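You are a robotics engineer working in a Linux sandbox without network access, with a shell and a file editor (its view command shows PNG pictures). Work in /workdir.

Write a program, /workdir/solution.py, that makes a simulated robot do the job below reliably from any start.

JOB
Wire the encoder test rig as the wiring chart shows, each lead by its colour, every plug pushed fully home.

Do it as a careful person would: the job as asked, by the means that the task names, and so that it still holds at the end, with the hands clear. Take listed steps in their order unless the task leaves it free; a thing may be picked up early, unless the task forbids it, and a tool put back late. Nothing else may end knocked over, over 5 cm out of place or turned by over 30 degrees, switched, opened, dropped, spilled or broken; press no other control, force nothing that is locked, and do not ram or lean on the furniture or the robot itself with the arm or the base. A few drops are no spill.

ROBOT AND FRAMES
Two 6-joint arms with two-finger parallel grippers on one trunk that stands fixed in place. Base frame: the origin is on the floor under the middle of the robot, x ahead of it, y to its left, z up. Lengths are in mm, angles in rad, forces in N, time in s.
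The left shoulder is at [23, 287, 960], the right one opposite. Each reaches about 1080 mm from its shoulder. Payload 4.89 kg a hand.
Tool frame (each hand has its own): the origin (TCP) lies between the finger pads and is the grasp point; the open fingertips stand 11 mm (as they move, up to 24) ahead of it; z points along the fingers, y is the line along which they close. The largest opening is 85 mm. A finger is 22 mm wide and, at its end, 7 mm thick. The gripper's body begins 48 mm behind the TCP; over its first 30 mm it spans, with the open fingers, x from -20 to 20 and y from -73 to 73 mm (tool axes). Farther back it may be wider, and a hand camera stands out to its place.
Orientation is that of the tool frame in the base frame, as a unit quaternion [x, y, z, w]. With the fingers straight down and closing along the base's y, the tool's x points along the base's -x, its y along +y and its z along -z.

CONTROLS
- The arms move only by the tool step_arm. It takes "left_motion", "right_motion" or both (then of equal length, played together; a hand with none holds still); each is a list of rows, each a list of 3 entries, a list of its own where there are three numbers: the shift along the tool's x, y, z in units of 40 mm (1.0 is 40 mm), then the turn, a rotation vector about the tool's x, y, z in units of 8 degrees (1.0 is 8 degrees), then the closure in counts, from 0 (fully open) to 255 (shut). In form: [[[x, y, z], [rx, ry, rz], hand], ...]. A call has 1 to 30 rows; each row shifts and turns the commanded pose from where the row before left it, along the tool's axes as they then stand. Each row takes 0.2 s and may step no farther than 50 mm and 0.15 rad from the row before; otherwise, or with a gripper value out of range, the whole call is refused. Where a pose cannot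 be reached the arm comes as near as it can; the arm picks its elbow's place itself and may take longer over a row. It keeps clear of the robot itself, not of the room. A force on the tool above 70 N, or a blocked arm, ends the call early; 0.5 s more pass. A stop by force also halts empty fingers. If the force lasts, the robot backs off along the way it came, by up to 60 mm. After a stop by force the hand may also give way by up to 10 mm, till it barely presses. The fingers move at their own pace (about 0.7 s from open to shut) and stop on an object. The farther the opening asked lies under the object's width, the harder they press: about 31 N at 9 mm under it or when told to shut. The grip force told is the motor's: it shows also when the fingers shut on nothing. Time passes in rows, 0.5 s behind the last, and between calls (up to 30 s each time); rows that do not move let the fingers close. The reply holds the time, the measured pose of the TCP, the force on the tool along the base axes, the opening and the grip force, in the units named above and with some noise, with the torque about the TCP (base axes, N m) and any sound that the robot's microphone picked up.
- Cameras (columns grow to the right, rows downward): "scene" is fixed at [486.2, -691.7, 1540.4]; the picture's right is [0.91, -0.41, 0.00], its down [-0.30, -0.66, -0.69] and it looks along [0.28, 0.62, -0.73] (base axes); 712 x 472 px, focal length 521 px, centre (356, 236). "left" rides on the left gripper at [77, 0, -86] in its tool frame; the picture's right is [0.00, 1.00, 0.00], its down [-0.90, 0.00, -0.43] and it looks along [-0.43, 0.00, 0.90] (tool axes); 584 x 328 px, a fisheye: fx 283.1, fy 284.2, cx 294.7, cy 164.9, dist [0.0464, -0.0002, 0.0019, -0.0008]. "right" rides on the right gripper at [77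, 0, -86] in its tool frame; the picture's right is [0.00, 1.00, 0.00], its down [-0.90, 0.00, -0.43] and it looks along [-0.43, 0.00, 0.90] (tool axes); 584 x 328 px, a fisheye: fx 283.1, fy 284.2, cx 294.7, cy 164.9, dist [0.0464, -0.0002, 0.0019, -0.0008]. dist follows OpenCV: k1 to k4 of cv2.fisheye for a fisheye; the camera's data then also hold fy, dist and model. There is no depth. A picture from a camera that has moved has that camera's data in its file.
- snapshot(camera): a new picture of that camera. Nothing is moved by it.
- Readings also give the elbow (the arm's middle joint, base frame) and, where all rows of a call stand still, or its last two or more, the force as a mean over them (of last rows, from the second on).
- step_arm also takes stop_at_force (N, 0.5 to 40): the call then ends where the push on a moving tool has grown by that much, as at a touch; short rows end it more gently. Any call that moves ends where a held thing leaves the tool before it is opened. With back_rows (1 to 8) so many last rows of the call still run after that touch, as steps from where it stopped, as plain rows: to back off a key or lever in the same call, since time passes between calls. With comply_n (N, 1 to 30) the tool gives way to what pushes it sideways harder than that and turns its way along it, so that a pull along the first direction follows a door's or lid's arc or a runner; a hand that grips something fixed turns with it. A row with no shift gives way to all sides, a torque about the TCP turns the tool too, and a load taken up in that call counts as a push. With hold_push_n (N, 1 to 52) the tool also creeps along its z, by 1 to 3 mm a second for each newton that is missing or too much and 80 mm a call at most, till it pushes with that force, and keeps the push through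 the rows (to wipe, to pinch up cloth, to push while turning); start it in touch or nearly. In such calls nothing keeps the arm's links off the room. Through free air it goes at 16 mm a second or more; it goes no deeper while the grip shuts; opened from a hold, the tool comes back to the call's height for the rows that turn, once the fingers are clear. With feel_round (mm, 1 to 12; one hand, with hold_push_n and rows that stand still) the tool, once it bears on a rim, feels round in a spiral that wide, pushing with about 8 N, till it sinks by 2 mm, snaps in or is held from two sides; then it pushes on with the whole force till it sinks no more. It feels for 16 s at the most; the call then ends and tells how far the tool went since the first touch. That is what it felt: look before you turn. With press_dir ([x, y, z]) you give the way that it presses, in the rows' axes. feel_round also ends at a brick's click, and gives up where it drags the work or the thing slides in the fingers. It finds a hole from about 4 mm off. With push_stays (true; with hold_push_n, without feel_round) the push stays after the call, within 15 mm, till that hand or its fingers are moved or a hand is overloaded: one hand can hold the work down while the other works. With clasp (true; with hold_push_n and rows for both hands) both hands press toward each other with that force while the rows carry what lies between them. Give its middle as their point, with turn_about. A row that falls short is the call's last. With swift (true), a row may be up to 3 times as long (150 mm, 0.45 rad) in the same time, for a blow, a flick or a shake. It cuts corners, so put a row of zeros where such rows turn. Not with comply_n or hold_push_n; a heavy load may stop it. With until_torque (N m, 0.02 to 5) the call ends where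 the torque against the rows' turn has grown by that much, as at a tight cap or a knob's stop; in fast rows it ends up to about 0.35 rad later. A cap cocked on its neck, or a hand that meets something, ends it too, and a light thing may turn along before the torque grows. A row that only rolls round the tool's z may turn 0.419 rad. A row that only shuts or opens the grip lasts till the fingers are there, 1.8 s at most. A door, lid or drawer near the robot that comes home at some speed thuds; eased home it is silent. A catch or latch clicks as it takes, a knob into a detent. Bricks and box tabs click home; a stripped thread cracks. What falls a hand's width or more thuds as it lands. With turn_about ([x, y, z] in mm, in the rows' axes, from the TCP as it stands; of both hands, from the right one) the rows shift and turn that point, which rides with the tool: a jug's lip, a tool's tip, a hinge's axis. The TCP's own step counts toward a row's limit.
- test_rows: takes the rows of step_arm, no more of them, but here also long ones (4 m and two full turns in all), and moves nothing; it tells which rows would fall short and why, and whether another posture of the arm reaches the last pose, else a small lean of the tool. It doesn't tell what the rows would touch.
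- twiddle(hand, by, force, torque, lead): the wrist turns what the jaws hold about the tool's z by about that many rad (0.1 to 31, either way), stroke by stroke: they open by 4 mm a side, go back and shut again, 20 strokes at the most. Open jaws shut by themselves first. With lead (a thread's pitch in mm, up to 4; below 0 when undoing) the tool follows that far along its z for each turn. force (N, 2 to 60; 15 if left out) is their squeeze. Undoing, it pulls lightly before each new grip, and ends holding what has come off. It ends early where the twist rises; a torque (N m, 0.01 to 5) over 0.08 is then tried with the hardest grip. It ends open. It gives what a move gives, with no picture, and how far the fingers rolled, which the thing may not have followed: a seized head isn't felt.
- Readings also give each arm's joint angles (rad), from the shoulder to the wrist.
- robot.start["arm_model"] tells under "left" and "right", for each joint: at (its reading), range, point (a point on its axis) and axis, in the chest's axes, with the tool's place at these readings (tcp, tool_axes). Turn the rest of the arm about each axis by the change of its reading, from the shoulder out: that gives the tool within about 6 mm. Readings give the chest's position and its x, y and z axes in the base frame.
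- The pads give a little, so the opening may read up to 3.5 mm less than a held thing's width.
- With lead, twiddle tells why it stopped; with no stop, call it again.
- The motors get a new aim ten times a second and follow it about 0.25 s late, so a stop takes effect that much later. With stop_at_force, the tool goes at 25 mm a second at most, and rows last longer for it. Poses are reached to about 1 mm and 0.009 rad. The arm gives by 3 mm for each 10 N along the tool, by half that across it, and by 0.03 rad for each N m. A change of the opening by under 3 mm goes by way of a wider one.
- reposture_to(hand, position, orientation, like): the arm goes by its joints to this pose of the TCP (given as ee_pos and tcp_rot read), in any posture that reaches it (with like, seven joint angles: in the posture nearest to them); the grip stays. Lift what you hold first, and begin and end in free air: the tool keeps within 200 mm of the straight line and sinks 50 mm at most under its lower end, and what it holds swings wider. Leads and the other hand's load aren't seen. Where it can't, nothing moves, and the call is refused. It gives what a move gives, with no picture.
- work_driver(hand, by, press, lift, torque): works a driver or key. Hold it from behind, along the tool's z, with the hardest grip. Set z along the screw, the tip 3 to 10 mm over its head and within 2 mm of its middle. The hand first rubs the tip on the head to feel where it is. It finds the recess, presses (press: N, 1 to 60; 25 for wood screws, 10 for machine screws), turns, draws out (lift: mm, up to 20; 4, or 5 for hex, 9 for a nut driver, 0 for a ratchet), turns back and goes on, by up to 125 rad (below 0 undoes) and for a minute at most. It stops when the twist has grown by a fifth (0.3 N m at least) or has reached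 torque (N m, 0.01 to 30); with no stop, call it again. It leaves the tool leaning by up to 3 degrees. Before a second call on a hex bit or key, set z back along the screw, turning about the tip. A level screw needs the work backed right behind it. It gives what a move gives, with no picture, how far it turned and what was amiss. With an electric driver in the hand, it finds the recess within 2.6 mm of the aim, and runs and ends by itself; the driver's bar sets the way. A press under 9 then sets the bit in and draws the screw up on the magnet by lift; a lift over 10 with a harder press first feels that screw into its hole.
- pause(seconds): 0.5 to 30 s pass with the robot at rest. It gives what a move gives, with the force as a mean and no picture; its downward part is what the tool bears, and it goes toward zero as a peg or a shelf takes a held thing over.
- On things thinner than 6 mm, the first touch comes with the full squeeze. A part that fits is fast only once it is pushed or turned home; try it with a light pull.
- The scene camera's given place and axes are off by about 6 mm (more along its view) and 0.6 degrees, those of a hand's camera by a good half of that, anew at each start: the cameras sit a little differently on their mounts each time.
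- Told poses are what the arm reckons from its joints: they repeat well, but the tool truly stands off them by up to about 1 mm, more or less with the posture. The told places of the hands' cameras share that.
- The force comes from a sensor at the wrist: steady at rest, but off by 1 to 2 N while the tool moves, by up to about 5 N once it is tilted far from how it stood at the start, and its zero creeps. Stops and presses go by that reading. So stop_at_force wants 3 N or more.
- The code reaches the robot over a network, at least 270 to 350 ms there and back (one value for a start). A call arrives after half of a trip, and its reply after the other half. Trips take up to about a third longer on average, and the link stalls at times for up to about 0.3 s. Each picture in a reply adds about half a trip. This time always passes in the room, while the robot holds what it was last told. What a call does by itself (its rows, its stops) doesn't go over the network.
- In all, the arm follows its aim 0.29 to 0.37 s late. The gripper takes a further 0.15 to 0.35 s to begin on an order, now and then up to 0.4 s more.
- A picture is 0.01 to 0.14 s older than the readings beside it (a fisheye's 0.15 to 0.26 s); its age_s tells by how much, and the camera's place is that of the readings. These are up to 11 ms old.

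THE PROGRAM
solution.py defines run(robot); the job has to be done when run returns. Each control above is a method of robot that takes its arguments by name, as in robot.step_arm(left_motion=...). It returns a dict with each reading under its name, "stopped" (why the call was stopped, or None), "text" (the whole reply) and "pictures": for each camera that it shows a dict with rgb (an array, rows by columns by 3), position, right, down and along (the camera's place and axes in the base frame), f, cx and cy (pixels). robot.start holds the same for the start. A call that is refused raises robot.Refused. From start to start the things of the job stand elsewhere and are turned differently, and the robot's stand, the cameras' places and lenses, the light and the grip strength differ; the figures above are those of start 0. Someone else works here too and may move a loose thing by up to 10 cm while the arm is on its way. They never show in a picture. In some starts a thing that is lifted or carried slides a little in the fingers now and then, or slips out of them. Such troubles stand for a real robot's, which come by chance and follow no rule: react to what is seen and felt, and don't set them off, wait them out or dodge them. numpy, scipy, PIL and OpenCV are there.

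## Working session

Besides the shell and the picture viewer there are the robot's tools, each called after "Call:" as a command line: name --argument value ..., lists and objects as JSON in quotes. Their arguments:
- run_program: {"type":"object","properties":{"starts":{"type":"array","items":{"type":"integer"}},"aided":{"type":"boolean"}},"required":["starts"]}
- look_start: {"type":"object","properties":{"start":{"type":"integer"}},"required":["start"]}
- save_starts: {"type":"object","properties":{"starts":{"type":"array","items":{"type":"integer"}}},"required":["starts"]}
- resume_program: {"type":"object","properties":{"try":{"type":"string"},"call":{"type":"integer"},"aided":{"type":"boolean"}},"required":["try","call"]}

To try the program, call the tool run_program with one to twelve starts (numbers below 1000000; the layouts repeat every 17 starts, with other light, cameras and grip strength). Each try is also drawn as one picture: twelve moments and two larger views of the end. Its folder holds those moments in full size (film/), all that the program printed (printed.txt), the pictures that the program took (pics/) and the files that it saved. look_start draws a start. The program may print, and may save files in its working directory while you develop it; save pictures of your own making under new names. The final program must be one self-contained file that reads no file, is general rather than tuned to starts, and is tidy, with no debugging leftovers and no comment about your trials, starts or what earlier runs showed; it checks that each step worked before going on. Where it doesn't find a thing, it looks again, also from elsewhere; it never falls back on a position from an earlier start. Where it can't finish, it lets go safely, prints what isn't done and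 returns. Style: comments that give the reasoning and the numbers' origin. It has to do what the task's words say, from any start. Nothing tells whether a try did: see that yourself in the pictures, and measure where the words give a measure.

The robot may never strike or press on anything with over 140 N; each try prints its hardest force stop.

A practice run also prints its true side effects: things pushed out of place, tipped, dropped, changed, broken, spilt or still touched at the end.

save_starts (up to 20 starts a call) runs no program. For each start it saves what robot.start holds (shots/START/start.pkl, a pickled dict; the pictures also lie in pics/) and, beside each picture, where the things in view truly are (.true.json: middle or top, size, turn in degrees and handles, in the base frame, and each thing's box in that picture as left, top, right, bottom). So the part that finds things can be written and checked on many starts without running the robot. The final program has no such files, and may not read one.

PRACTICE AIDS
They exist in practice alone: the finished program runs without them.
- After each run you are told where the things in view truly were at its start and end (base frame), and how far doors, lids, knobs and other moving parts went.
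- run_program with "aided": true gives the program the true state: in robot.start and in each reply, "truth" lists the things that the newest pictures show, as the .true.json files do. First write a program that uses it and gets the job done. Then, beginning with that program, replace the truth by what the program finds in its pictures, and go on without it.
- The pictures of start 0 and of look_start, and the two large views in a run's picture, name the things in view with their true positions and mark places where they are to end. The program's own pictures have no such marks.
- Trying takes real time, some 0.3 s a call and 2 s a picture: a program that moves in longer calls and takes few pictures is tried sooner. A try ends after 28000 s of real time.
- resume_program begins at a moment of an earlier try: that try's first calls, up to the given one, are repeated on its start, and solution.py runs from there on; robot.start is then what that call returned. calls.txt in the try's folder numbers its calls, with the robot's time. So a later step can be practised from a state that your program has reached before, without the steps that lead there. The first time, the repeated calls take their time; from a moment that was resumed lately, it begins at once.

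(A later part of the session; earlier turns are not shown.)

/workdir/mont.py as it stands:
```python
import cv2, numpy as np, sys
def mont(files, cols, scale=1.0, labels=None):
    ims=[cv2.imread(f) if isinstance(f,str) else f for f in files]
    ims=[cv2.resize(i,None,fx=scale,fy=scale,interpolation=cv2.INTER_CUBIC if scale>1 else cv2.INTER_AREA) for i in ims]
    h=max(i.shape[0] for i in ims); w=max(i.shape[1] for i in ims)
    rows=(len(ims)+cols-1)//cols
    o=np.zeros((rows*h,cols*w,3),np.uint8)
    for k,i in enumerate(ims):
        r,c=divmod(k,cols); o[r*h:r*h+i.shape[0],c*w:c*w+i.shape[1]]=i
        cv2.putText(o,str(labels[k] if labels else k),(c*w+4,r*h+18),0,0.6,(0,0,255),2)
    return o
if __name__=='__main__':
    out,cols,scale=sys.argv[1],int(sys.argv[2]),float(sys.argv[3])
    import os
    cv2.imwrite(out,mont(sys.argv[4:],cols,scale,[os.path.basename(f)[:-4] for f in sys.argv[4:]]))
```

```bash
cd /workdir; df -h . | tail -1; mkdir -p src; cat > src/a_base.py <<'E'
import numpy as np
import cv2
from scipy.optimize import least_squares
from scipy.spatial.transform import Rotation as Rot

TILT = 0.21
TIP_AHEAD = 24.3
TIP_DROP = TIP_AHEAD * np.cos(TILT) + 11 * np.sin(TILT)
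SOCKETS = ["IN", "OUT", "+5V", "EARTH", "0V", "V+", "V-", "A", "B", "GND", "TRIG", "CH1", "CH2", "COM"]
ROW = -np.cumsum([0, 50, 64, 36, 36, 58, 36, 36, 36, 36, 60, 36, 36, 36.0])
ROW -= ROW.mean()
SOCKET_HEIGHT = 32.0
UP = np.array([0.0, 0.0, 1.0])


def heading(yaw):
    return np.array([np.cos(yaw), np.sin(yaw), 0.0])


def hand_axes(yaw=0.0, tilt=TILT):
    return Rot.from_euler("yz", [-tilt, yaw]).as_matrix() @ np.diag([-1.0, 1.0, -1.0])


class View:
    def __init__(self, picture, fix=np.zeros(6)):
        self.picture = picture
        self.rgb = picture["rgb"]
        u, _, vt = np.linalg.svd(np.array([picture["right"], picture["down"], picture["along"]], float).T)
        told = u @ vt
        self.place = np.array(picture["position"], float) + told @ fix[:3]
        self.axes = told @ Rot.from_rotvec(fix[3:6] / 1000).as_matrix()
        self.focal = np.array([picture["f"], picture.get("fy", picture["f"])])
        self.centre = np.array([picture["cx"], picture["cy"]])
        self.dist = picture.get("dist")

    def project(self, points):
        q = (np.asarray(points, float) - self.place) @ self.axes
        r = np.maximum(np.hypot(q[..., 0], q[..., 1]), 1e-9)
        t = np.arctan2(r, q[..., 2])
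        k, t2 = self.dist, t * t
        t = t * (1 + t2 * (k[0] + t2 * (k[1] + t2 * (k[2] + t2 * k[3]))))
        return q[..., :2] * (t / r)[..., None] * self.focal + self.centre

    def sample(self, points, image=None, outside=0):
        uv = self.project(points).astype(np.float32)
        image = self.rgb if image is None else image
        return cv2.remap(image, uv[..., 0], uv[..., 1], cv2.INTER_LINEAR, borderValue=outside)

    def shows(self, points, margin=0):
        uv = self.project(points)
        return np.all((uv >= margin) & (uv <= np.array(self.rgb.shape[1::-1]) - 1 - margin), axis=-1)


class Hand:
    def __init__(self, robot, side):
        self.robot, self.side = robot, side
        self.sign = 1 if side == "left" else -1
        self.closure = 0
        self.fix = np.zeros(6)
        self.read(robot.start)
        self.aim, self.aim_axes = self.place, self.axes

    def read(self, reply):
        self.place = np.array(reply[self.side + "_ee_pos"], float)
        self.axes = Rot.from_quat(reply[self.side + "_tcp_rot"]).as_matrix()
        self.force = np.array(reply.get(self.side + "_mean force", reply[self.side + "_contact_force"]))
        self.opening = reply[self.side + "_opening"]

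    def rows(self, legs, rest=0):
        place, axes, rows = self.aim, self.aim_axes, []
        for goal, goal_axes, step in legs:
            turn = np.zeros(3) if goal_axes is None else Rot.from_matrix(axes.T @ goal_axes).as_rotvec()
            n = max(1, int(np.ceil(max(np.linalg.norm(goal - place) / step, np.linalg.norm(turn) / 0.13))))
            shift = (goal - place) / n
            for _ in range(n):
                row = [(axes.T @ shift / 40).tolist(), (np.degrees(turn / n) / 8).tolist(), self.closure]
                place, axes = place + shift, axes @ Rot.from_rotvec(turn / n).as_matrix()
                rows.append((row, place, axes))
        return rows + [([[0, 0, 0], [0, 0, 0], self.closure], place, axes)] * rest

    def travel(self, legs, opening=None, rest=1, **options):
        if opening is not None:
            self.closure = 255 if opening <= 0 else int(np.clip(round((86.6 - opening) / 0.342), 0, 255))
        rows = self.rows([(np.asarray(p, float), r, s) for p, r, s in legs], rest)
        for i in range(0, len(rows), 30):
            part = rows[i:i + 30]
            reply = self.robot.step_arm(**{self.side + "_motion": [r[0] for r in part]}, **options)
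            self.read(reply)
            if reply["stopped"]:
                if "measured one" in reply["stopped"] or "row's line" not in reply["stopped"]:
                    self.aim, self.aim_axes = self.place, self.axes
                else:
                    line = [(self.aim, self.aim_axes)] + [r[1:] for r in part]
                    best = None
                    for (a, ra), (b, rb) in zip(line, line[1:]):
                        t = np.clip((self.place - a) @ (b - a) / max((b - a) @ (b - a), 1e-9), 0, 1)
                        p = a + t * (b - a)
                        d = np.linalg.norm(p - self.place)
                        if best is None or d < best[0]:
                            best = (d, p, ra @ Rot.from_rotvec(t * Rot.from_matrix(ra.T @ rb).as_rotvec()).as_matrix())
                    self.aim, self.aim_axes = best[1:]
                break
            self.aim, self.aim_axes = part[-1][1:]
        dbg('  go', self.side[0], np.round(self.aim, 1), 'err', np.round(self.place - self.aim, 1), 'rot', (Rot.from_matrix(self.axes @ self.aim_axes.T).as_rotvec() * 1000).round(0), 'F', self.force, 'open', self.opening, 't', reply['time'], (reply['stopped'] or '')[:150], reply.get('heard', ''))  #DBG
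        return reply

    def go(self, place, axes=None, step=45, **options):
        return self.travel([(place, axes, step)], **options)

    def grip(self, opening):
        return self.travel([], opening=opening, rest=1)

    def look(self):
        reply = self.robot.snapshot(camera=self.side)
        view = View(reply["pictures"][self.side], self.fix)
        dbg_view(self, view, reply)  #DBG
        return view


def ring_template(grain, half):
    g = np.arange(-half, half + grain / 2, grain)
    r = np.hypot(*np.meshgrid(g, g))
    ring = np.clip((8 - r) / grain + 0.5, 0, 1) * np.clip((r - 2.5) / grain + 0.5, 0, 1)
    return cv2.GaussianBlur(ring.astype(np.float32), (0, 0), 1.0 / grain)


def ring_match(view, points, template):
    grey = view.sample(points).astype(np.float32).mean(-1)
    grey += np.indices(grey.shape).sum(0) % 2
    return cv2.matchTemplate(grey, template, cv2.TM_CCOEFF_NORMED)


def find_row(views):
    template = ring_template(2, 12)
    ys, zs = np.arange(-640, 640, 2.0), np.arange(740, 806, 2.0)
    y, z = np.meshgrid(ys, zs)
    steps = np.round((ROW - ROW.min()) / 2).astype(int)
    found = []
    for x in np.arange(620, 1050, 6.0):
        points = np.stack([np.full_like(y, x), y, z], -1)
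        match = cv2.dilate(np.max([ring_match(v, points, template) for v in views], 0), np.ones((3, 3)))
        n = match.shape[1] - steps.max()
        score = np.mean([match[:, i:i + n] for i in steps], 0)
        r, c = np.unravel_index(score.argmax(), score.shape)
        found.append((score[r, c], x, ys[c + 6] - ROW.min(), zs[r + 6]))
    score, *middle = max(found)
    return np.array(middle) if score > 0.7 else None


def find_ring(view, guess, search):
    if not view.shows(guess, 10):
        return None
    grain, half = 0.5, 10.5
    g = np.arange(-half - search, half + search + grain / 2, grain)
    y, z = np.meshgrid(g, g)
    match = ring_match(view, guess + np.stack([0 * y, y, z], -1), ring_template(grain, half))
    r, c = np.unravel_index(match.argmax(), match.shape)
    if match[r, c] < 0.88 or not (0 < r < len(match) - 1 and 0 < c < len(match) - 1):
        return None

    def peak(a, b, d):
        return 0.5 * (a - d) / (a - 2 * b + d)

    return guess + np.array([0, c + peak(*match[r, c - 1:c + 2]), r + peak(*match[r - 1:r + 2, c])]) * grain - [0, search, search]


def row_points(row):
    return row[:3] + np.outer(ROW, [row[3] / 1000, 1, row[4] / 1000])


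def calibrate(pictures, middle, socket_z):
    state = np.r_[np.zeros(6), middle, 0, 0]
    for search in (13, 4, 4):
        sockets, seen = row_points(state[6:]), []
        for picture in pictures:
            view = View(picture, state)
            rings = {j: find_ring(view, s, search) for j, s in enumerate(sockets) if abs(s[1] - view.place[1]) < 260}
            rings = {j: view.project(r) for j, r in rings.items() if r is not None}
            if rings:
                seen.append((picture, list(rings), np.array(list(rings.values()))))
        if len(seen) < 4:
            return None

        def misfit(s):
            sockets = row_points(s[6:])
            errors = [(View(p, s).project(sockets[js]) - uv).ravel() for p, js, uv in seen]
            height = s[8] + s[10] / 1000 * (socket_z[0] - s[7]) - socket_z[1]
            return np.concatenate(errors + [s[:3] / 30, s[3:6] / 50, [height * 10]])

        fit = least_squares(misfit, state, loss="soft_l1", f_scale=0.5)
        state = fit.x
    dbg('calib', state.round(2), len(fit.fun) // 2, np.median(np.abs(fit.fun)).round(2))  #DBG
    return state if np.median(np.abs(fit.fun)) < 0.6 else None
E
cat > src/dbg.py <<'E'
import pickle, time as _time
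_log = open('log.txt', 'w')
_views = []
_t0 = _time.time()
np.set_printoptions(suppress=True, precision=2, linewidth=200)
def dbg(*a):
    print(*a, file=_log); _log.flush()
def dbg_view(hand, view, reply):
    view.truth = reply.get('truth')
    _views.append(dict(side=hand.side, fix=hand.fix.copy(), place=hand.place, axes=hand.axes, opening=hand.opening, truth=view.truth, tag=_tag[0],
                       table=getattr(hand, 'table', None), sockets=getattr(hand, 'sockets', None), pic={k: v for k, v in view.picture.items() if k != 'rgb'}))
    pickle.dump(_views, open('views.pkl', 'wb'))
    dbg('  view', len(_views) - 1, _tag[0], 'real', round(_time.time() - _t0))
_tag = ['']
def dbg_tag(t): _tag[0] = t
E
cat > src/naive.py <<'E'
WIRING = dict(red=(0, 2), yellow=(1, 5), black=(4, 6), green=(7, 11), blue=(8, 12), white=(9, 13))
def tplugs(view, colour):
    out = []
    for t in view.truth:
        if t['name'] == colour + ' test plug':
            yaw = (np.radians(t['yaw'] + 90) + np.pi) % (2 * np.pi) - np.pi
            out.append((np.array(t['centre']) - 3 * heading(yaw), yaw, t['tilt']))
    return out
def run(robot):
    H = {s: Hand(robot, s) for s in ('left', 'right')}
    vs = []
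    for h in H.values():
        h.go([600, h.sign * 200, 1000], hand_axes(0, .35), rest=2); vs.append(h.look())
    mid = find_row(vs); X, Y, Z = mid
    cur = [None]
    def use(h):
        if cur[0] is not h:
            o = H['left' if h.side == 'right' else 'right']
            o.travel([(np.array([o.aim[0], o.aim[1], max(o.aim[2], 900)]), None, 45), (np.array([520, o.sign * 450, 1000.]), hand_axes(0, 0), 45)], rest=0)
            cur[0] = h
    for h in H.values():
        use(h); y = Y + h.sign * 130; pics = []
        for dx, dy, z, yaw, tilt in [(-150, 0, 130, 0, .3), (-70, h.sign * 80, 70, 0, TILT), (-70, -h.sign * 90, 70, 0, TILT), (-70, 0, 70, .7, TILT), (-70, 0, 70, -.7, TILT), (-90, 0, 80, 0, .7), (-80, 0, 80, 0, -.1)]:
            h.go([X + dx, y + dy, Z + z], hand_axes(yaw, tilt), rest=2); pics.append(h.look().picture)
        spot = np.array([X - 22, Y + h.sign * 170, Z + 15])
        h.travel([(spot + [-10, 0, 60], hand_axes(), 45), (spot, None, 45)], opening=18, rest=2)
        h.go(spot - [0, 0, 40], step=3, stop_at_force=4)
        h.table = h.place[2] - TIP_DROP
        h.go(spot + [-20, 0, 70], rest=0)
        st = calibrate(pics, mid, (spot[1], h.table + SOCKET_HEIGHT))
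        h.fix, h.sockets = st[:6], row_points(st[6:])
        dbg('table', h.table)
    known = {}
    def over(h, y):
        use(h); dbg_tag('top')
        h.go([X - 110, y, h.table + 200], hand_axes(0, 0), opening=85, rest=2)
        v = h.look()
        for c in WIRING:
            p = tplugs(v, c)
            if len(p) == 2 or c not in known: known[c] = p
        return v
    over(H['right'], Y - 330); over(H['right'], min(Y - 100, 0)); over(H['left'], max(Y + 100, 0)); over(H['left'], Y + 330)
    for colour in ORDER:
        socks = list(WIRING[colour])
        for n in range(2):
            for attempt in range(2):
                free = [p for p in known[colour] if p[0][2] < 765]
                if not free: break
                free.sort(key=lambda p: -p[0][1])
                if len(socks) == 2:
                    k = 0 if np.mean([p[0][1] for p in free]) < np.mean(Y + ROW[socks]) else -1
                else: k = 0
                plug, j = free[k], socks[k]
                h = H['left' if plug[0][1] + Y + ROW[j] > 0 else 'right']
                v = over(h, plug[0][1])
                plug = min(tplugs(v, colour), key=lambda p: np.linalg.norm(p[0] - plug[0]))
                c, yaw, _ = plug
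                dbg('== ', colour, SOCKETS[j], h.side, plug)
                if abs(yaw) > 1.9 or c[0] > X - 30 - 45 * abs(np.sin(yaw)): dbg('SKIP'); break
                R = hand_axes(yaw); u = heading(yaw)
                p = c - u * 4.5; p[2] = h.table + TIP_DROP
                dbg_tag('steep ' + colour)
                h.go(p + u * 35 + 75 * UP, hand_axes(yaw, 0), rest=2); h.look()
                dbg_tag('pre ' + colour)
                h.go(p + 22 * UP, R, opening=19, rest=2); v = h.look()
                c, yaw2, _ = min(tplugs(v, colour), key=lambda p: np.linalg.norm(p[0] - c))
                if np.linalg.norm((c - u * 4.5 - p)[:2]) > 3: dbg('MOVED'); known[colour] = tplugs(v, colour); continue
                h.go(p - 3 * UP, step=3, stop_at_force=4)
                dbg('touch', h.place[2] - p[2])
                h.go(h.aim + 0.4 * UP, opening=0, rest=3)
                c[2] = h.table + 6
                off = h.axes.T @ (c - h.place); off[1] = 0
                dbg_tag('shut ' + colour); h.look()
                if not 11 < h.opening < 13:
                    dbg('BADGRIP'); h.grip(19); h.go(h.aim + 60 * UP); known[colour] = tplugs(over(h, c[1]), colour); continue
                q = h.sockets[j] - hand_axes() @ off - [28, 0, 0]
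                h.travel([(h.aim + 45 * UP, None, 20), (q + [-25, 0, 25], hand_axes(), 25)], rest=2)
                dbg_tag('held ' + colour); v = h.look()
                t = min(tplugs(v, colour), key=lambda p: np.linalg.norm(p[0] - h.place))
                dbg('inhand', off, h.axes.T @ (t[0] - h.place), t[1:])
                if h.opening < 10:
                    dbg('LOST'); known[colour] = tplugs(over(h, h.place[1]), colour); continue
                h.go(q - [4, 0, 0], step=10, rest=1)
                q = q - (h.place - h.aim) * [0, 1, 1] * 0.5
                r = h.travel([(q - [2, 0, 0], None, 3), (q + [26, 0, 0], None, 3)], stop_at_force=13)
                dbg('depth', h.place - q, r.get('heard'))
                h.grip(18)
                h.go(h.aim + [-6, 0, 45], rest=2); dbg_tag('after ' + colour); v = h.look()
                dbg('after', tplugs(v, colour))
                ok = any(p[0][2] > 765 and abs(p[0][1] - h.sockets[j][1]) < 5 for p in tplugs(v, colour))
                over(h, h.place[1])
                if ok: socks.remove(j); break
    over(H['right'], Y - 150); over(H['left'], Y + 150)
    h = H['left']; h.go([520, 450, 1000], hand_axes(0, 0))
ORDER = ['white', 'blue', 'black', 'green', 'red', 'yellow']
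E
cat src/a_base.py src/dbg.py src/naive.py > solution.py; python3 -c "import ast;ast.parse(open('solution.py').read())"
```

```text
/dev/vda        252G  1.6G   80G   2% /
```

Call:
run_program --starts '[0,1,3,5]' --aided true

```text
start 0: the program ran to its end; ended at 442 s after 253 calls; force stops 0; side effects: none; picture: runs/007_start0/film.png
truly, at the start (base frame, mm): yellow test lead middle [660.0, 254.0, 742.0]; yellow test plug middle [767.0, 256.0, 746.0], turned -112.0 degrees; yellow test plug middle [736.0, 178.0, 746.0], turned -112.0 degrees; red test lead middle [684.0, 86.0, 742.0]; red test plug middle [781.0, 131.0, 746.0], turned -85.0 degrees; red test plug middle [784.0, 47.0, 746.0], turned -91.0 degrees; green test lead middle [686.0, 75.0, 744.0]; green test plug middle [791.0, 91.0, 746.0], turned -102.0 degrees; green test plug middle [776.0, 19.0, 746.0], turned -102.0 degrees; black test lead middle [663.0, -69.0, 742.0]; black test plug middle [766.0, -38.0, 746.0], turned -96.0 degrees; black test plug middle [757.0, -121.0, 746.0], turned -96.0 degrees; white test lead middle [690.0, -191.0, 742.0]; white test plug middle [797.0, -193.0, 746.0], turned -114.0 degrees; white test plug middle [763.0, -269.0, 746.0], turned -114.0 degrees; blue test lead middle [638.0, -371.0, 742.0]
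truly, at the end (base frame, mm): yellow test lead middle [794.0, 119.0, 756.0]; yellow test plug middle [878.0, 204.0, 772.0], turned -90.0 degrees; yellow test plug middle [878.0, 11.0, 772.0], turned -90.0 degrees; red test lead middle [812.0, 147.0, 761.0]; red test plug middle [878.0, 253.0, 772.0], turned -88.0 degrees; red test plug middle [878.0, 140.0, 772.0], turned -89.0 degrees; green test lead middle [779.0, -146.0, 750.0]; green test plug middle [857.0, -41.0, 746.0], turned -64.0 degrees; green test plug middle [878.0, -228.0, 772.0], turned -90.0 degrees; black test lead middle [805.0, -9.0, 752.0]; black test plug middle [877.0, 68.0, 772.0], turned -91.0 degrees; black test plug middle [878.0, -25.0, 772.0], turned -90.0 degrees; white test lead middle [788.0, -217.0, 756.0]; white test plug middle [878.0, -133.0, 772.0], turned -90.0 degrees; white test plug middle [878.0, -300.0, 772.0], turned -90.0 degrees; blue test lead middle [638.0, -371.0, 742.0]

start 1: the program ran to its end; ended at 391 s after 242 calls; force stops 1, the hardest at 82 N; side effects: none; picture: runs/007_start1/film.png
truly, at the start (base frame, mm): yellow test lead middle [593.0, 395.0, 742.0]; yellow test plug middle [689.0, 441.0, 746.0], turned -88.0 degrees; yellow test plug middle [693.0, 357.0, 746.0], turned -88.0 degrees; red test lead middle [491.0, 287.0, 742.0]; red test plug middle [595.0, 311.0, 746.0], turned -100.0 degrees; red test plug middle [580.0, 229.0, 746.0], turned -100.0 degrees; green test lead middle [537.0, 175.0, 742.0]; green test plug middle [644.0, 178.0, 746.0], turned -111.0 degrees; green test plug middle [614.0, 100.0, 746.0], turned -111.0 degrees; black test lead middle [579.0, -103.0, 742.0]; black test plug middle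 [674.0, -53.0, 746.0], turned -85.0 degrees; black test plug middle [681.0, -136.0, 746.0], turned -85.0 degrees; white test lead middle [508.0, -17.0, 743.0]; white test plug middle [614.0, -3.0, 746.0], turned -105.0 degrees; white test plug middle [592.0, -84.0, 747.0], turned -106.0 degrees; blue test lead middle [464.0, -203.0, 742.0]
truly, at the end (base frame, mm): yellow test lead middle [584.0, 372.0, 744.0]; yellow test plug middle [667.0, 476.0, 746.0], turned -54.0 degrees; yellow test plug middle [641.0, 242.0, 748.0], turned -80.0 degrees; red test lead middle [641.0, 271.0, 761.0]; red test plug middle [726.0, 354.0, 772.0], turned -90.0 degrees; red test plug middle [728.0, 240.0, 772.0], turned -89.0 degrees; green test lead middle [603.0, -35.0, 744.0]; green test plug middle [633.0, 113.0, 746.0], turned -25.0 degrees; green test plug middle [713.0, -128.0, 746.0], turned -111.0 degrees; black test lead middle [646.0, 54.0, 756.0]; black test plug middle [728.0, 168.0, 772.0], turned -90.0 degrees; black test plug middle [713.0, -80.0, 748.0], turned -133.0 degrees; white test lead middle [640.0, -106.0, 754.0]; white test plug middle [728.0, -33.0, 772.0], turned -91.0 degrees; white test plug middle [728.0, -200.0, 772.0], turned -91.0 degrees; blue test lead middle [464.0, -203.0, 742.0]

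start 3: the program did not end by itself; ended at 191 s after 112 calls; force stops 0; side effects: the physics blew up; wally+ is still touched; pressed on wally+ with the arm or base; pressed on work mat with the arm or base; pressed on bench with the arm or base; pressed on parts with the arm or base; picture: runs/007_start3/film.png
truly, at the start (base frame, mm): yellow test lead middle [742.0, 212.0, 742.0]; yellow test plug middle [840.0, 256.0, 746.0], turned -89.0 degrees; yellow test plug middle [842.0, 172.0, 746.0], turned -89.0 degrees; red test lead middle [646.0, 95.0, 742.0]; red test plug middle [754.0, 97.0, 746.0], turned -112.0 degrees; red test plug middle [722.0, 20.0, 746.0], turned -112.0 degrees; green test lead middle [713.0, -192.0, 745.0]; green test plug middle [789.0, -116.0, 746.0], turned -68.0 degrees; green test plug middle [820.0, -193.0, 746.0], turned -69.0 degrees; black test lead middle [717.0, -190.0, 743.0]; black test plug middle [819.0, -154.0, 746.0], turned -90.0 degrees; black test plug middle [813.0, -238.0, 746.0], turned -93.0 degrees; white test lead middle [675.0, -305.0, 742.0]; white test plug middle [780.0, -283.0, 746.0], turned -101.0 degrees; white test plug middle [764.0, -366.0, 746.0], turned -101.0 degrees; blue test lead middle [765.0, -543.0, 742.0]

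start 5: the program ran to its end; ended at 374 s after 208 calls; force stops 0; side effects: none; picture: runs/007_start5/film.png
truly, at the start (base frame, mm): yellow test lead middle [725.0, 236.0, 742.0]; yellow test plug middle [831.0, 254.0, 746.0], turned -104.0 degrees; yellow test plug middle [811.0, 172.0, 746.0], turned -104.0 degrees; red test lead middle [730.0, 85.0, 743.0]; red test plug middle [825.0, 133.0, 746.0], turned -84.0 degrees; red test plug middle [833.0, 54.0, 746.0], turned -89.0 degrees; green test lead middle [722.0, 14.0, 744.0]; green test plug middle [823.0, -13.0, 746.0], turned -126.0 degrees; green test plug middle [783.0, -73.0, 746.0], turned -126.0 degrees; black test lead middle [704.0, -119.0, 742.0]; black test plug middle [808.0, -146.0, 746.0], turned -127.0 degrees; black test plug middle [756.0, -212.0, 746.0], turned -127.0 degrees; white test lead middle [738.0, -285.0, 742.0]; white test plug middle [827.0, -225.0, 746.0], turned -79.0 degrees; white test plug middle [843.0, -308.0, 746.0], turned -79.0 degrees; blue test lead middle [755.0, -495.0, 742.0]
truly, at the end (base frame, mm): yellow test lead middle [791.0, 7.0, 759.0]; yellow test plug middle [878.0, 104.0, 772.0], turned -90.0 degrees; yellow test plug middle [879.0, -89.0, 772.0], turned -90.0 degrees; red test lead middle [796.0, 32.0, 750.0]; red test plug middle [878.0, 154.0, 772.0], turned -90.0 degrees; red test plug middle [831.0, -39.0, 747.0], turned -27.0 degrees; green test lead middle [798.0, -199.0, 758.0]; green test plug middle [846.0, -51.0, 746.0], turned -60.0 degrees; green test plug middle [879.0, -328.0, 772.0], turned -90.0 degrees; black test lead middle [782.0, -80.0, 755.0]; black test plug middle [878.0, -32.0, 772.0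], turned -90.0 degrees; black test plug middle [879.0, -125.0, 772.0], turned -90.0 degrees; white test lead middle [788.0, -317.0, 756.0]; white test plug middle [879.0, -233.0, 772.0], turned -90.0 degrees; white test plug middle [879.0, -400.0, 772.0], turned -90.0 degrees; blue test lead middle [755.0, -495.0, 742.0]
```

```bash
cd /workdir; for s in 0 1 3 5; do echo; grep -v -E "^  (go|view)" runs/007_start$s/log.txt | cut -c1-170 | sed 's/array//g; s/np.float64//g' | grep -v -E "^(after|inhand)"; tail -3 runs/007_start$s/log.txt | grep view; done
```

```text
calib [ -3.78  -1.87  -1.51  -1.98   6.18  -4.88 889.61 -36.71 772.01  -3.1    1.36] 66 0.11
table 740.240789873896
calib [  2.65  -2.02   3.99   6.65   2.08  -2.88 890.04 -35.98 771.75   1.1   -1.65] 65 0.14
table 740.0407898738961
==  white GND right (([ 794.26, -191.78,  746.  ]), (-0.41887902047863923), 90)
touch -0.20000000000004547
depth [13.89 -0.69 -0.01] snap
==  white COM right (([ 762.77, -268.99,  746.  ]), (-0.7330382858376185), 90)
touch -0.10000000000002274
depth [15.28  0.66 -0.31] snap
==  black 0V left (([763.02, -37.69, 746.  ]), (-0.10471975511965992), 90)
touch 0.10000000000002274
depth [14.29 -0.94 -0.09] snap
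==  black V- right (([ 759.37, -117.48,  746.  ]), (-0.9948376736367681), 90)
touch -0.10000000000002274
depth [14.31 -0.44  0.03] snap
==  green CH1 right (([773.07,  18.62, 746.  ]), (-0.2094395102393194), 90)
touch -0.10000000000002274
depth [14.57  0.96 -0.19] snap
==  green A right (([775.38,  53.07, 748.  ]), (1.3613568165555767), 82)
touch 8.899999999999977
BADGRIP
==  green A right (([777.22,  46.1 , 747.  ]), (1.3089969389957474), 83)
touch 0.1999999999999318
depth [-11.07  24.16   1.7 ] None
==  red IN left (([778.01, 130.79, 746.  ]), (0.06981317007977328), 90)
touch -0.09999999999990905
depth [14.7  -0.99  0.07] snap
==  red +5V left (([783.64,  25.67, 746.  ]), (-1.0995574287564276), 90)
touch 0.0
depth [14.99 -1.19  0.27] snap
==  yellow V+ left (([747.24, 182.17, 746.  ]), (-0.4014257279586957), 90)
touch 3.1000000000000227
depth [15.1  -0.54 -0.37] snap
==  yellow OUT left (([782.37, 266.48, 746.  ]), (0.9948376736367681), 90)
touch 0.0
depth [14.41 -1.59 -0.32] snap
  view 96 top real 872

calib [  0.84  -0.39  -1.23   6.41   0.09  -2.28 740.29  63.06 771.37  -3.08   1.  ] 61 0.13
table 739.5407898738961
calib [ -3.29   0.23  -3.1   -0.65   1.58  -3.63 739.56  63.82 771.35  -0.16  -0.49] 65 0.13
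table 739.440789873896
==  white COM right (([589.12, -83.17, 747.  ]), (-0.27925268031909267), 88)
touch 0.10000000000002274
depth [14.07  0.42 -0.72] snap
==  white GND right (([615.32,  -5.49, 746.  ]), (0.9773843811168241), 90)
touch -0.20000000000004547
depth [14.15 -0.78 -0.26] snap
==  black 0V left (([671.02, -53.37, 746.  ]), (0.12217304763960302), 90)
touch 0.6999999999999318
depth [11.13 -1.19 -1.38] snap
==  black V- right (([ 694.24, -103.57,  746.  ]), (-0.9424777960769379), 90)
SKIP
==  green CH1 right (([611.2 , 101.08, 746.  ]), (-0.36651914291880905), 90)
touch -0.20000000000004547
depth [ 2.71  0.57 -0.63] None
==  green CH1 right (([ 704.01, -106.74,  746.  ]), (-0.08726646259971638), 90)
touch 5.0
depth [4.31 0.97 0.79] None
==  green CH1 right (([ 710.2 , -126.92,  746.  ]), (-0.36651914291880905), 90)
SKIP
==  red IN left (([592.05, 311.52, 746.  ]), (-0.17453292519943275), 90)
touch 0.10000000000002274
depth [14.18 -1.54  0.13] snap
==  red +5V left (([584.28, 223.46, 746.  ]), (-0.959931088596881), 90)
touch 0.10000000000002274
depth [14.03 -1.39 -0.48] snap
==  yellow V+ left (([690. , 356.9, 746. ]), (0.03490658503988664), 90)
touch 0.10000000000002274
LOST
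==  yellow V+ left (([644.95, 219.81, 754.  ]), (0.8203047484373349), 106)
touch 9.699999999999932
BADGRIP
==  yellow V+ left (([642.97, 233.18, 748.  ]), (1.221730476396031), 98)
touch 5.399999999999977
BADGRIP
==  yellow V+ left (([639.22, 243.12, 747.  ]), (-0.3839724354387526), 95)
touch 12.100000000000023
BADGRIP
  view 93 top real 784

calib [   1.69   -0.08   -1.8    -1.92   -0.14    0.03  890.63 -137.3   771.41   -1.15    1.37] 60 0.09
table 739.6407898738961
calib [   2.53   -3.83   -3.2    -6.49   -1.19   -3.45  890.08 -136.51  771.92    2.22    0.43] 66 0.13
table 739.840789873896
==  white GND right (([ 777.06, -282.43,  746.  ]), (-0.1919862177193763), 90)
touch 0.10000000000002274
depth [13.25 -0.78 -0.66] snap
==  white COM right (([ 765.77, -366.99,  746.  ]), (-0.7330382858376185), 90)
touch 0.0
depth [14.24  0.32 -0.8 ] snap
==  black 0V right (([ 816., -154.,  746.]), (0.0), 90)
touch 0.20000000000004547
depth [12.87 -1.38 -1.03] snap
==  black V- right (([ 804.46, -241.41,  746.  ]), (-0.5585053606381853), 90)
touch 2.8999999999999773

calib [  -0.1     0.31    2.51   -4.47   -3.53    1.66  890.82 -136.9   771.54   -1.95    2.36] 60 0.18
table 739.940789873896
calib [  -1.2     5.6     5.08    7.02    4.67    0.31  889.18 -136.21  772.03   -0.82    0.59] 62 0.2
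table 739.940789873896
==  white COM right (([ 840.06, -308.57,  746.  ]), (0.1919862177193763), 90)
touch -0.39999999999997726
depth [13.74  0.32  0.2 ] snap
==  white GND right (([ 824.48, -227.63,  746.  ]), (0.5759586531581289), 90)
touch -0.39999999999997726
depth [14.7  -0.23  0.42] snap
==  black 0V right (([ 805.6 , -144.19,  746.  ]), (-0.6457718232379017), 90)
touch -0.10000000000002274
depth [15.27 -1.53 -0.43] snap
==  black V- right (([ 756.37, -209.48,  746.  ]), (-0.9948376736367681), 90)
touch -0.10000000000002274
depth [14.74 -0.78 -0.14] snap
==  green CH1 right (([780.57, -71.24, 746.  ]), (-0.6283185307179586), 90)
touch 0.0
depth [14.61  0.42 -0.74] snap
==  green A right (([844.84, -51.08, 746.  ]), (0.7679448708775052), 90)
SKIP
==  red IN left (([810.5, 100.4, 746. ]), (1.0471975511965974), 90)
touch -0.10000000000002274
depth [13.59 -1.59 -0.68] snap
==  red +5V right (([829.64, -41.67, 747.  ]), (1.0995574287564276), 85)
SKIP
==  yellow V+ left (([808.09, 172.73, 746.  ]), (-0.24434609527920603), 90)
touch 0.0
depth [12.74 -0.69 -0.33] snap
==  yellow OUT left (([803.55, 146.38, 746.  ]), (1.0646508437165405), 90)
touch -0.20000000000004547
depth [13.95 -1.79 -0.06] snap
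  view 79 top real 700
```

```bash
cd /workdir; tail -8 runs/007_start3/log.txt | cut -c1-260; cat runs/007_start3/printed.txt | tail -5; cat > ds.py <<'E'
import pickle,glob,cv2,numpy as np,os
def load(run):
    V=pickle.load(open(f'{run}/views.pkl','rb'))
    fs=[f for f in sorted(glob.glob(f'{run}/pics/*.png'),key=lambda f:int(os.path.basename(f).split('_')[0])) if not os.path.basename(f).startswith('000') and 'scene' not in f]
    for v,f in zip(V,fs): v['file']=f; v['pic']['rgb']=cv2.imread(f)[...,::-1].copy()
    return V[:len(fs)]
E
python3 - <<'E'
import ds,cv2
from mont import mont
V=ds.load('runs/007_start3')
print(len(V))
idx=list(range(len(V)-9,len(V)))
cv2.imwrite('v/a.png',mont([V[i]['pic']['rgb'][::-1,::-1,::-1].copy() for i in idx],3,1,[f"{i} {V[i]['tag']}" for i in idx]))
E
```

```text
==  black V- right (array([ 804.46, -241.41,  746.  ]), np.float64(-0.5585053606381853), 90)
  go r [ 830.3 -257.6  840.9] err [ 0.1  0.5 -0.4] rot [-5.  4.  1.] F [ 0.12 -0.11  0.45] open 84.1 t 182.8  
  view 42 steep black real 316
  go r [ 800.6 -239.   787.9] err [ 0.2  0.1 -0. ] rot [-2.  0.  2.] F [ 0.14 -0.62  1.01] open 19.1 t 185.8  
  view 43 pre black real 324
  go r [ 800.6 -239.   768.8] err [1.  0.7 0. ] rot [-3. -2.  2.] F [0.3 0.  1.6] open 19.1 t 189.0 stopped in row 9 (right hand): the force on the tool changed by as much as was asked; the commanded pose now lies on the row's line, as far along as t 
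touch 2.8999999999999773
  go r [   9.6 -130.7 1122.4] err [0. 0. 0.] rot [0. 0. 0.] F [-39.95  18.31 107.28] open 86.7 t 190.7 stopped in row 1: the simulation cannot go on; the commanded pose is now the measured one snap, snap, snap
44
```

View /workdir/v/a.png

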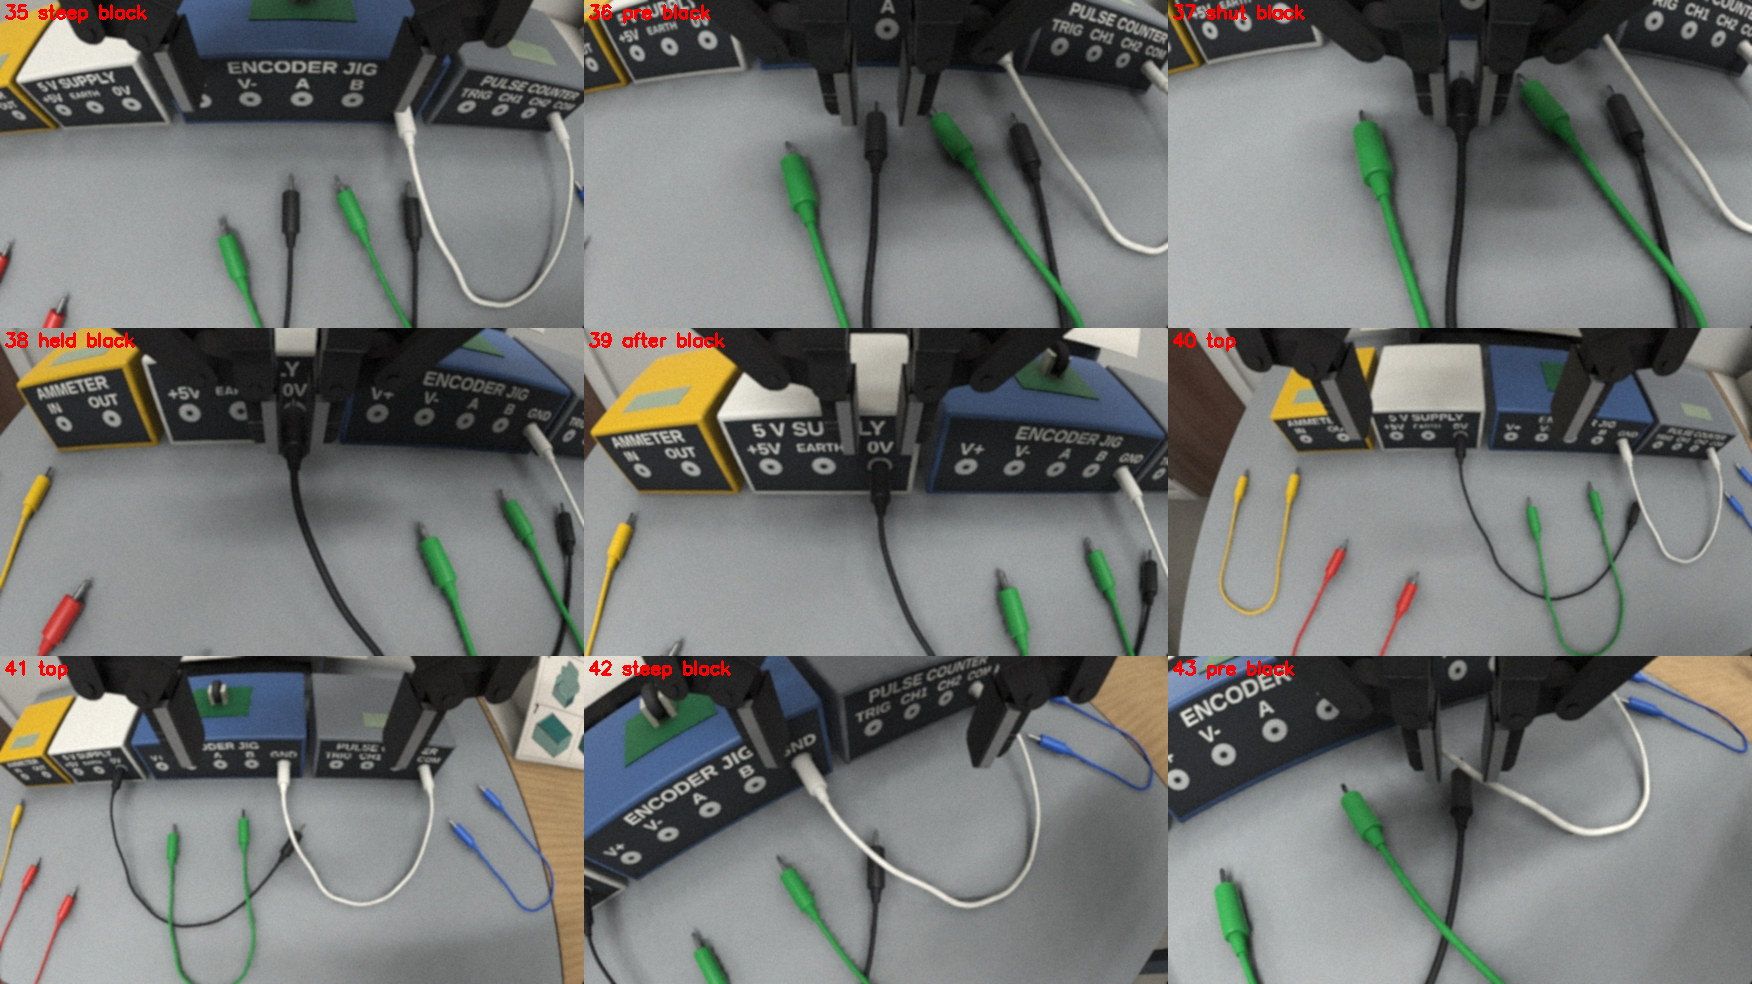

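```bash
cd /workdir; cat > tops.py <<'E'
import ds,cv2,sys,numpy as np
from mont import mont
exec(open('src/a_base.py').read())
def topmap(v,X,Y,res=1.5):
    view=View(v['pic'],v['fix'])
    xs=np.arange(X+10,X-300,-res); ys=np.arange(Y+430,Y-430,-res)
    y,x=np.meshgrid(ys,xs)
    return view.sample(np.stack([x,y,0*x+746],-1))
if __name__=='__main__':
    V=ds.load(sys.argv[1]); S=V[-1]['sockets'].mean(0)
    idx=[i for i,v in enumerate(V) if v['tag']=='top' and V[i-1]['tag'].split(' ')[0] in('after','held','shut')]
    cv2.imwrite(sys.argv[2],mont([topmap(V[i],S[0],S[1])[...,::-1].copy() for i in idx],3,1,[f"{i} {V[i-1]['tag']}" for i in idx]))
E
python3 tops.py runs/007_start0 v/a.png; python3 tops.py runs/007_start1 v/b.png; python3 tops.py runs/007_start5 v/c.png; grep -n -B3 -A3 "force on the tool\b" runs/007_start1/log.txt | grep -v "changed by" | grep -E "stopped" | cut -c1-250
```

```text
238:  go l [691.6 229.5 809.4] err [0. 0. 0.] rot [0. 0. 0.] F [ 2.4 23.8 -2.7] open 1.9 t 314.2 stopped in row 12 (left hand): the force on the tool passed its limit at 82 N (the readings are from after the stop); the commanded pose is now the me 
```

View /workdir/v/a.png

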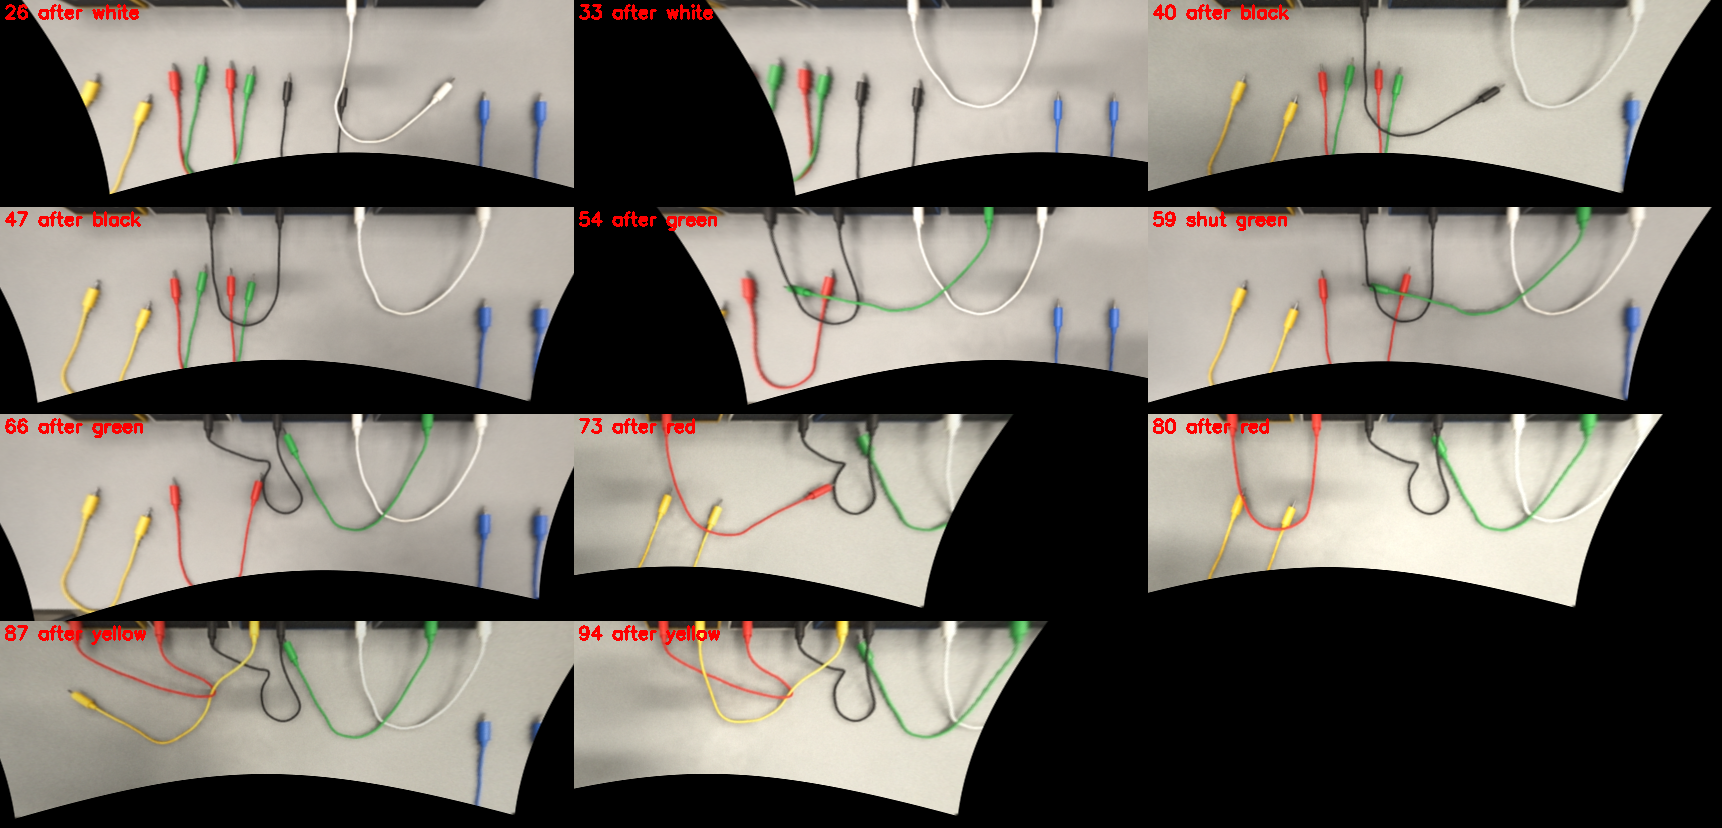

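View /workdir/v/b.png

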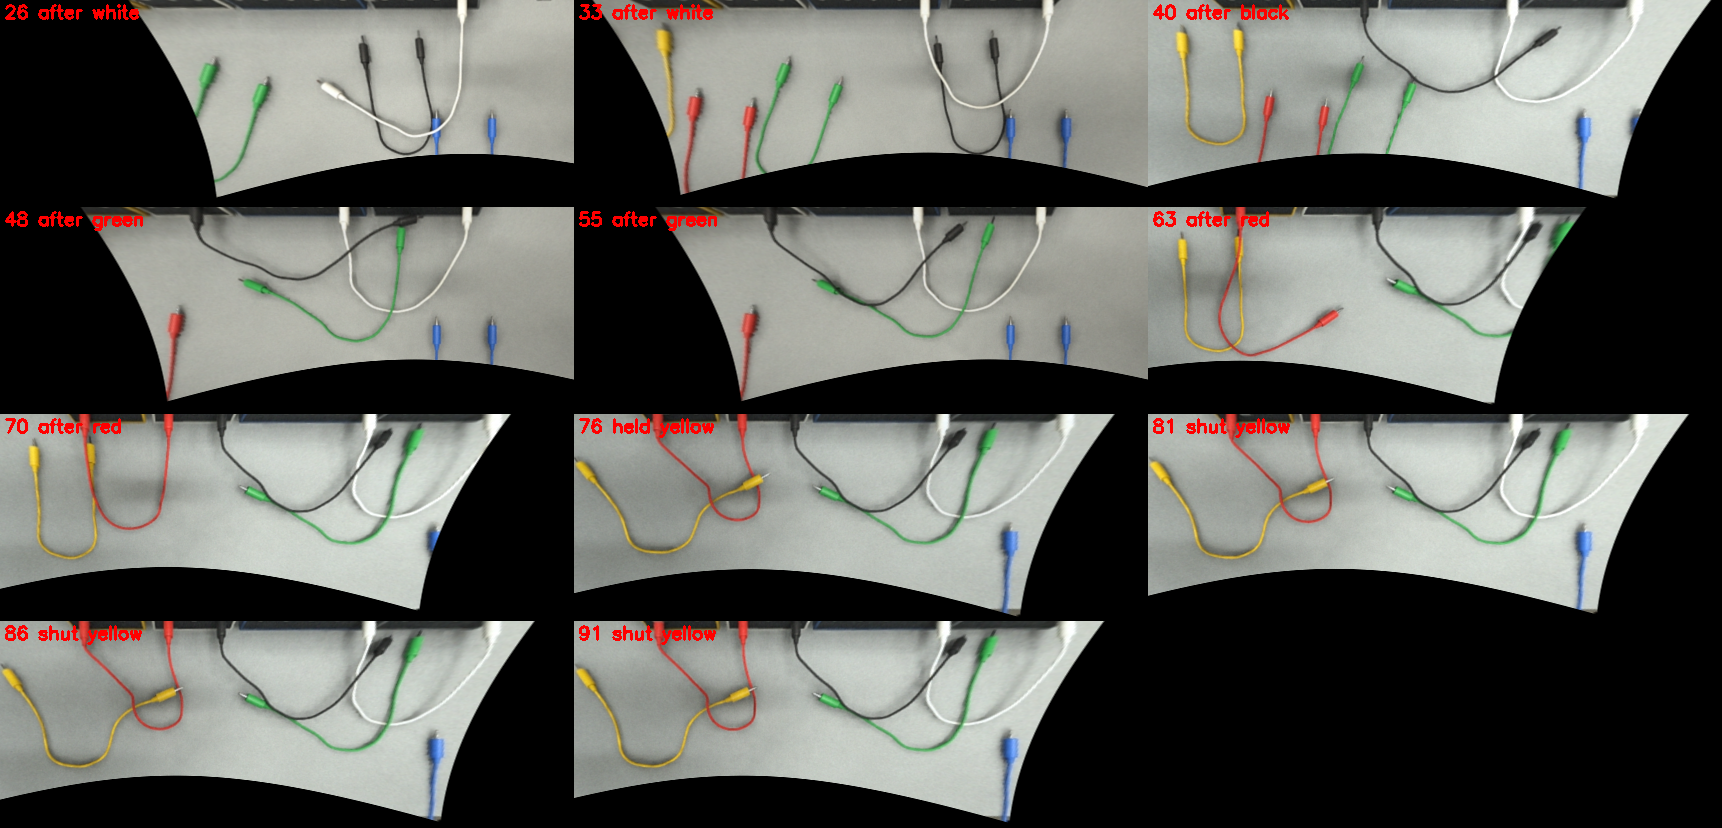

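```bash
cd /workdir; python3 - <<'E'
s=open('src/naive.py').read()
i=s.index("    known = {}")
s=s[:i]+'''    def over(h, y, tag='top'):
        use(h); dbg_tag(tag)
        h.travel([(np.array([h.aim[0], h.aim[1], max(h.aim[2], h.table + 90)]), None, 45), (np.array([X - 170, y, h.table + 240]), hand_axes(0, -.12), 45)], opening=0, rest=2)
        return h.look()
    def pick(h, plug):
        c, yaw, _ = plug; R = hand_axes(yaw); u = heading(yaw)
        p = c - u * 4.5; p[2] = h.table + TIP_DROP
        h.travel([(p + 70 * UP, R, 45), (p + 14 * UP, R, 45)], opening=19, rest=1)
        h.go(p - 3 * UP, step=3, stop_at_force=4)
        dbg('touch', h.place[2] - p[2])
        if h.place[2] - p[2] > 1.2:
            h.go(h.aim + 60 * UP); return None
        h.go(h.aim + 0.4 * UP, opening=0, rest=3)
        c = c.copy(); c[2] = h.table + 6
        off = h.axes.T @ (c - h.place); off[1] = 0
        return off
    def park(h, plug, x, y, yaw, lift):
        off = pick(h, plug)
        if off is None: return
        q = np.array([x, y, h.table + 7]) - hand_axes(yaw) @ off
        h.travel([(h.aim + lift * UP, None, 20), (q + lift * UP, hand_axes(yaw), 20), (q, None, 10)], rest=1)
        h.grip(19)
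    def insert(h, plug, j):
        off = pick(h, plug)
        if off is None: return
        q = h.sockets[j] - hand_axes() @ off - [28, 0, 0]
        h.travel([(h.aim + 60 * UP, None, 20), (q + [-25, 0, 30], hand_axes(), 25), (q - [4, 0, 0], None, 12)], rest=1)
        r = h.travel([(q + [26, 0, 0], None, 3)], stop_at_force=13)
        dbg('depth', h.place - q, r.get('heard'))
        h.grip(18)
    def ends(v, c): return sorted(tplugs(v, c), key=lambda p: -p[0][1])
    for colour, side, out, turn, lift, first in [('white', 'right', 0, 0, 15, 0), ('yellow', 'left', 20, .5, 15, 1), ('black', 'right', 0, 0, 50, 0)]:
        h = H[side]; y0 = Y + dict(white=-190, yellow=280, black=-50)[colour]
        v = over(h, y0, colour + ' 0')
        for k in (0, 1):
            e = ends(v, colour); dbg(colour, e)
            sg = 1 - 2 * k
            park(h, e[k], X - 200, e[k][0][1] + sg * out, sg * turn, lift)
            v = over(h, y0, colour + ' parked %d' % k)
        e = ends(v, colour); dbg(colour, e)
        if colour == 'black': break
        if colour == 'yellow':
            park(h, e[1], X - 205, Y + 80, -.6, 30); v = over(h, y0 - 80, colour + ' stepped'); e = ends(v, colour); dbg(colour, e); first = 0
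        insert(h, e[first], WIRING[colour][first])
        v = over(h, y0 - 80 * (colour == 'yellow'), colour + ' one in'); dbg(colour, ends(v, colour))
'''
open('src/e5.py','w').write(s)
E
cat src/a_base.py src/dbg.py src/e5.py > solution.py
```

```text
(no output)
```

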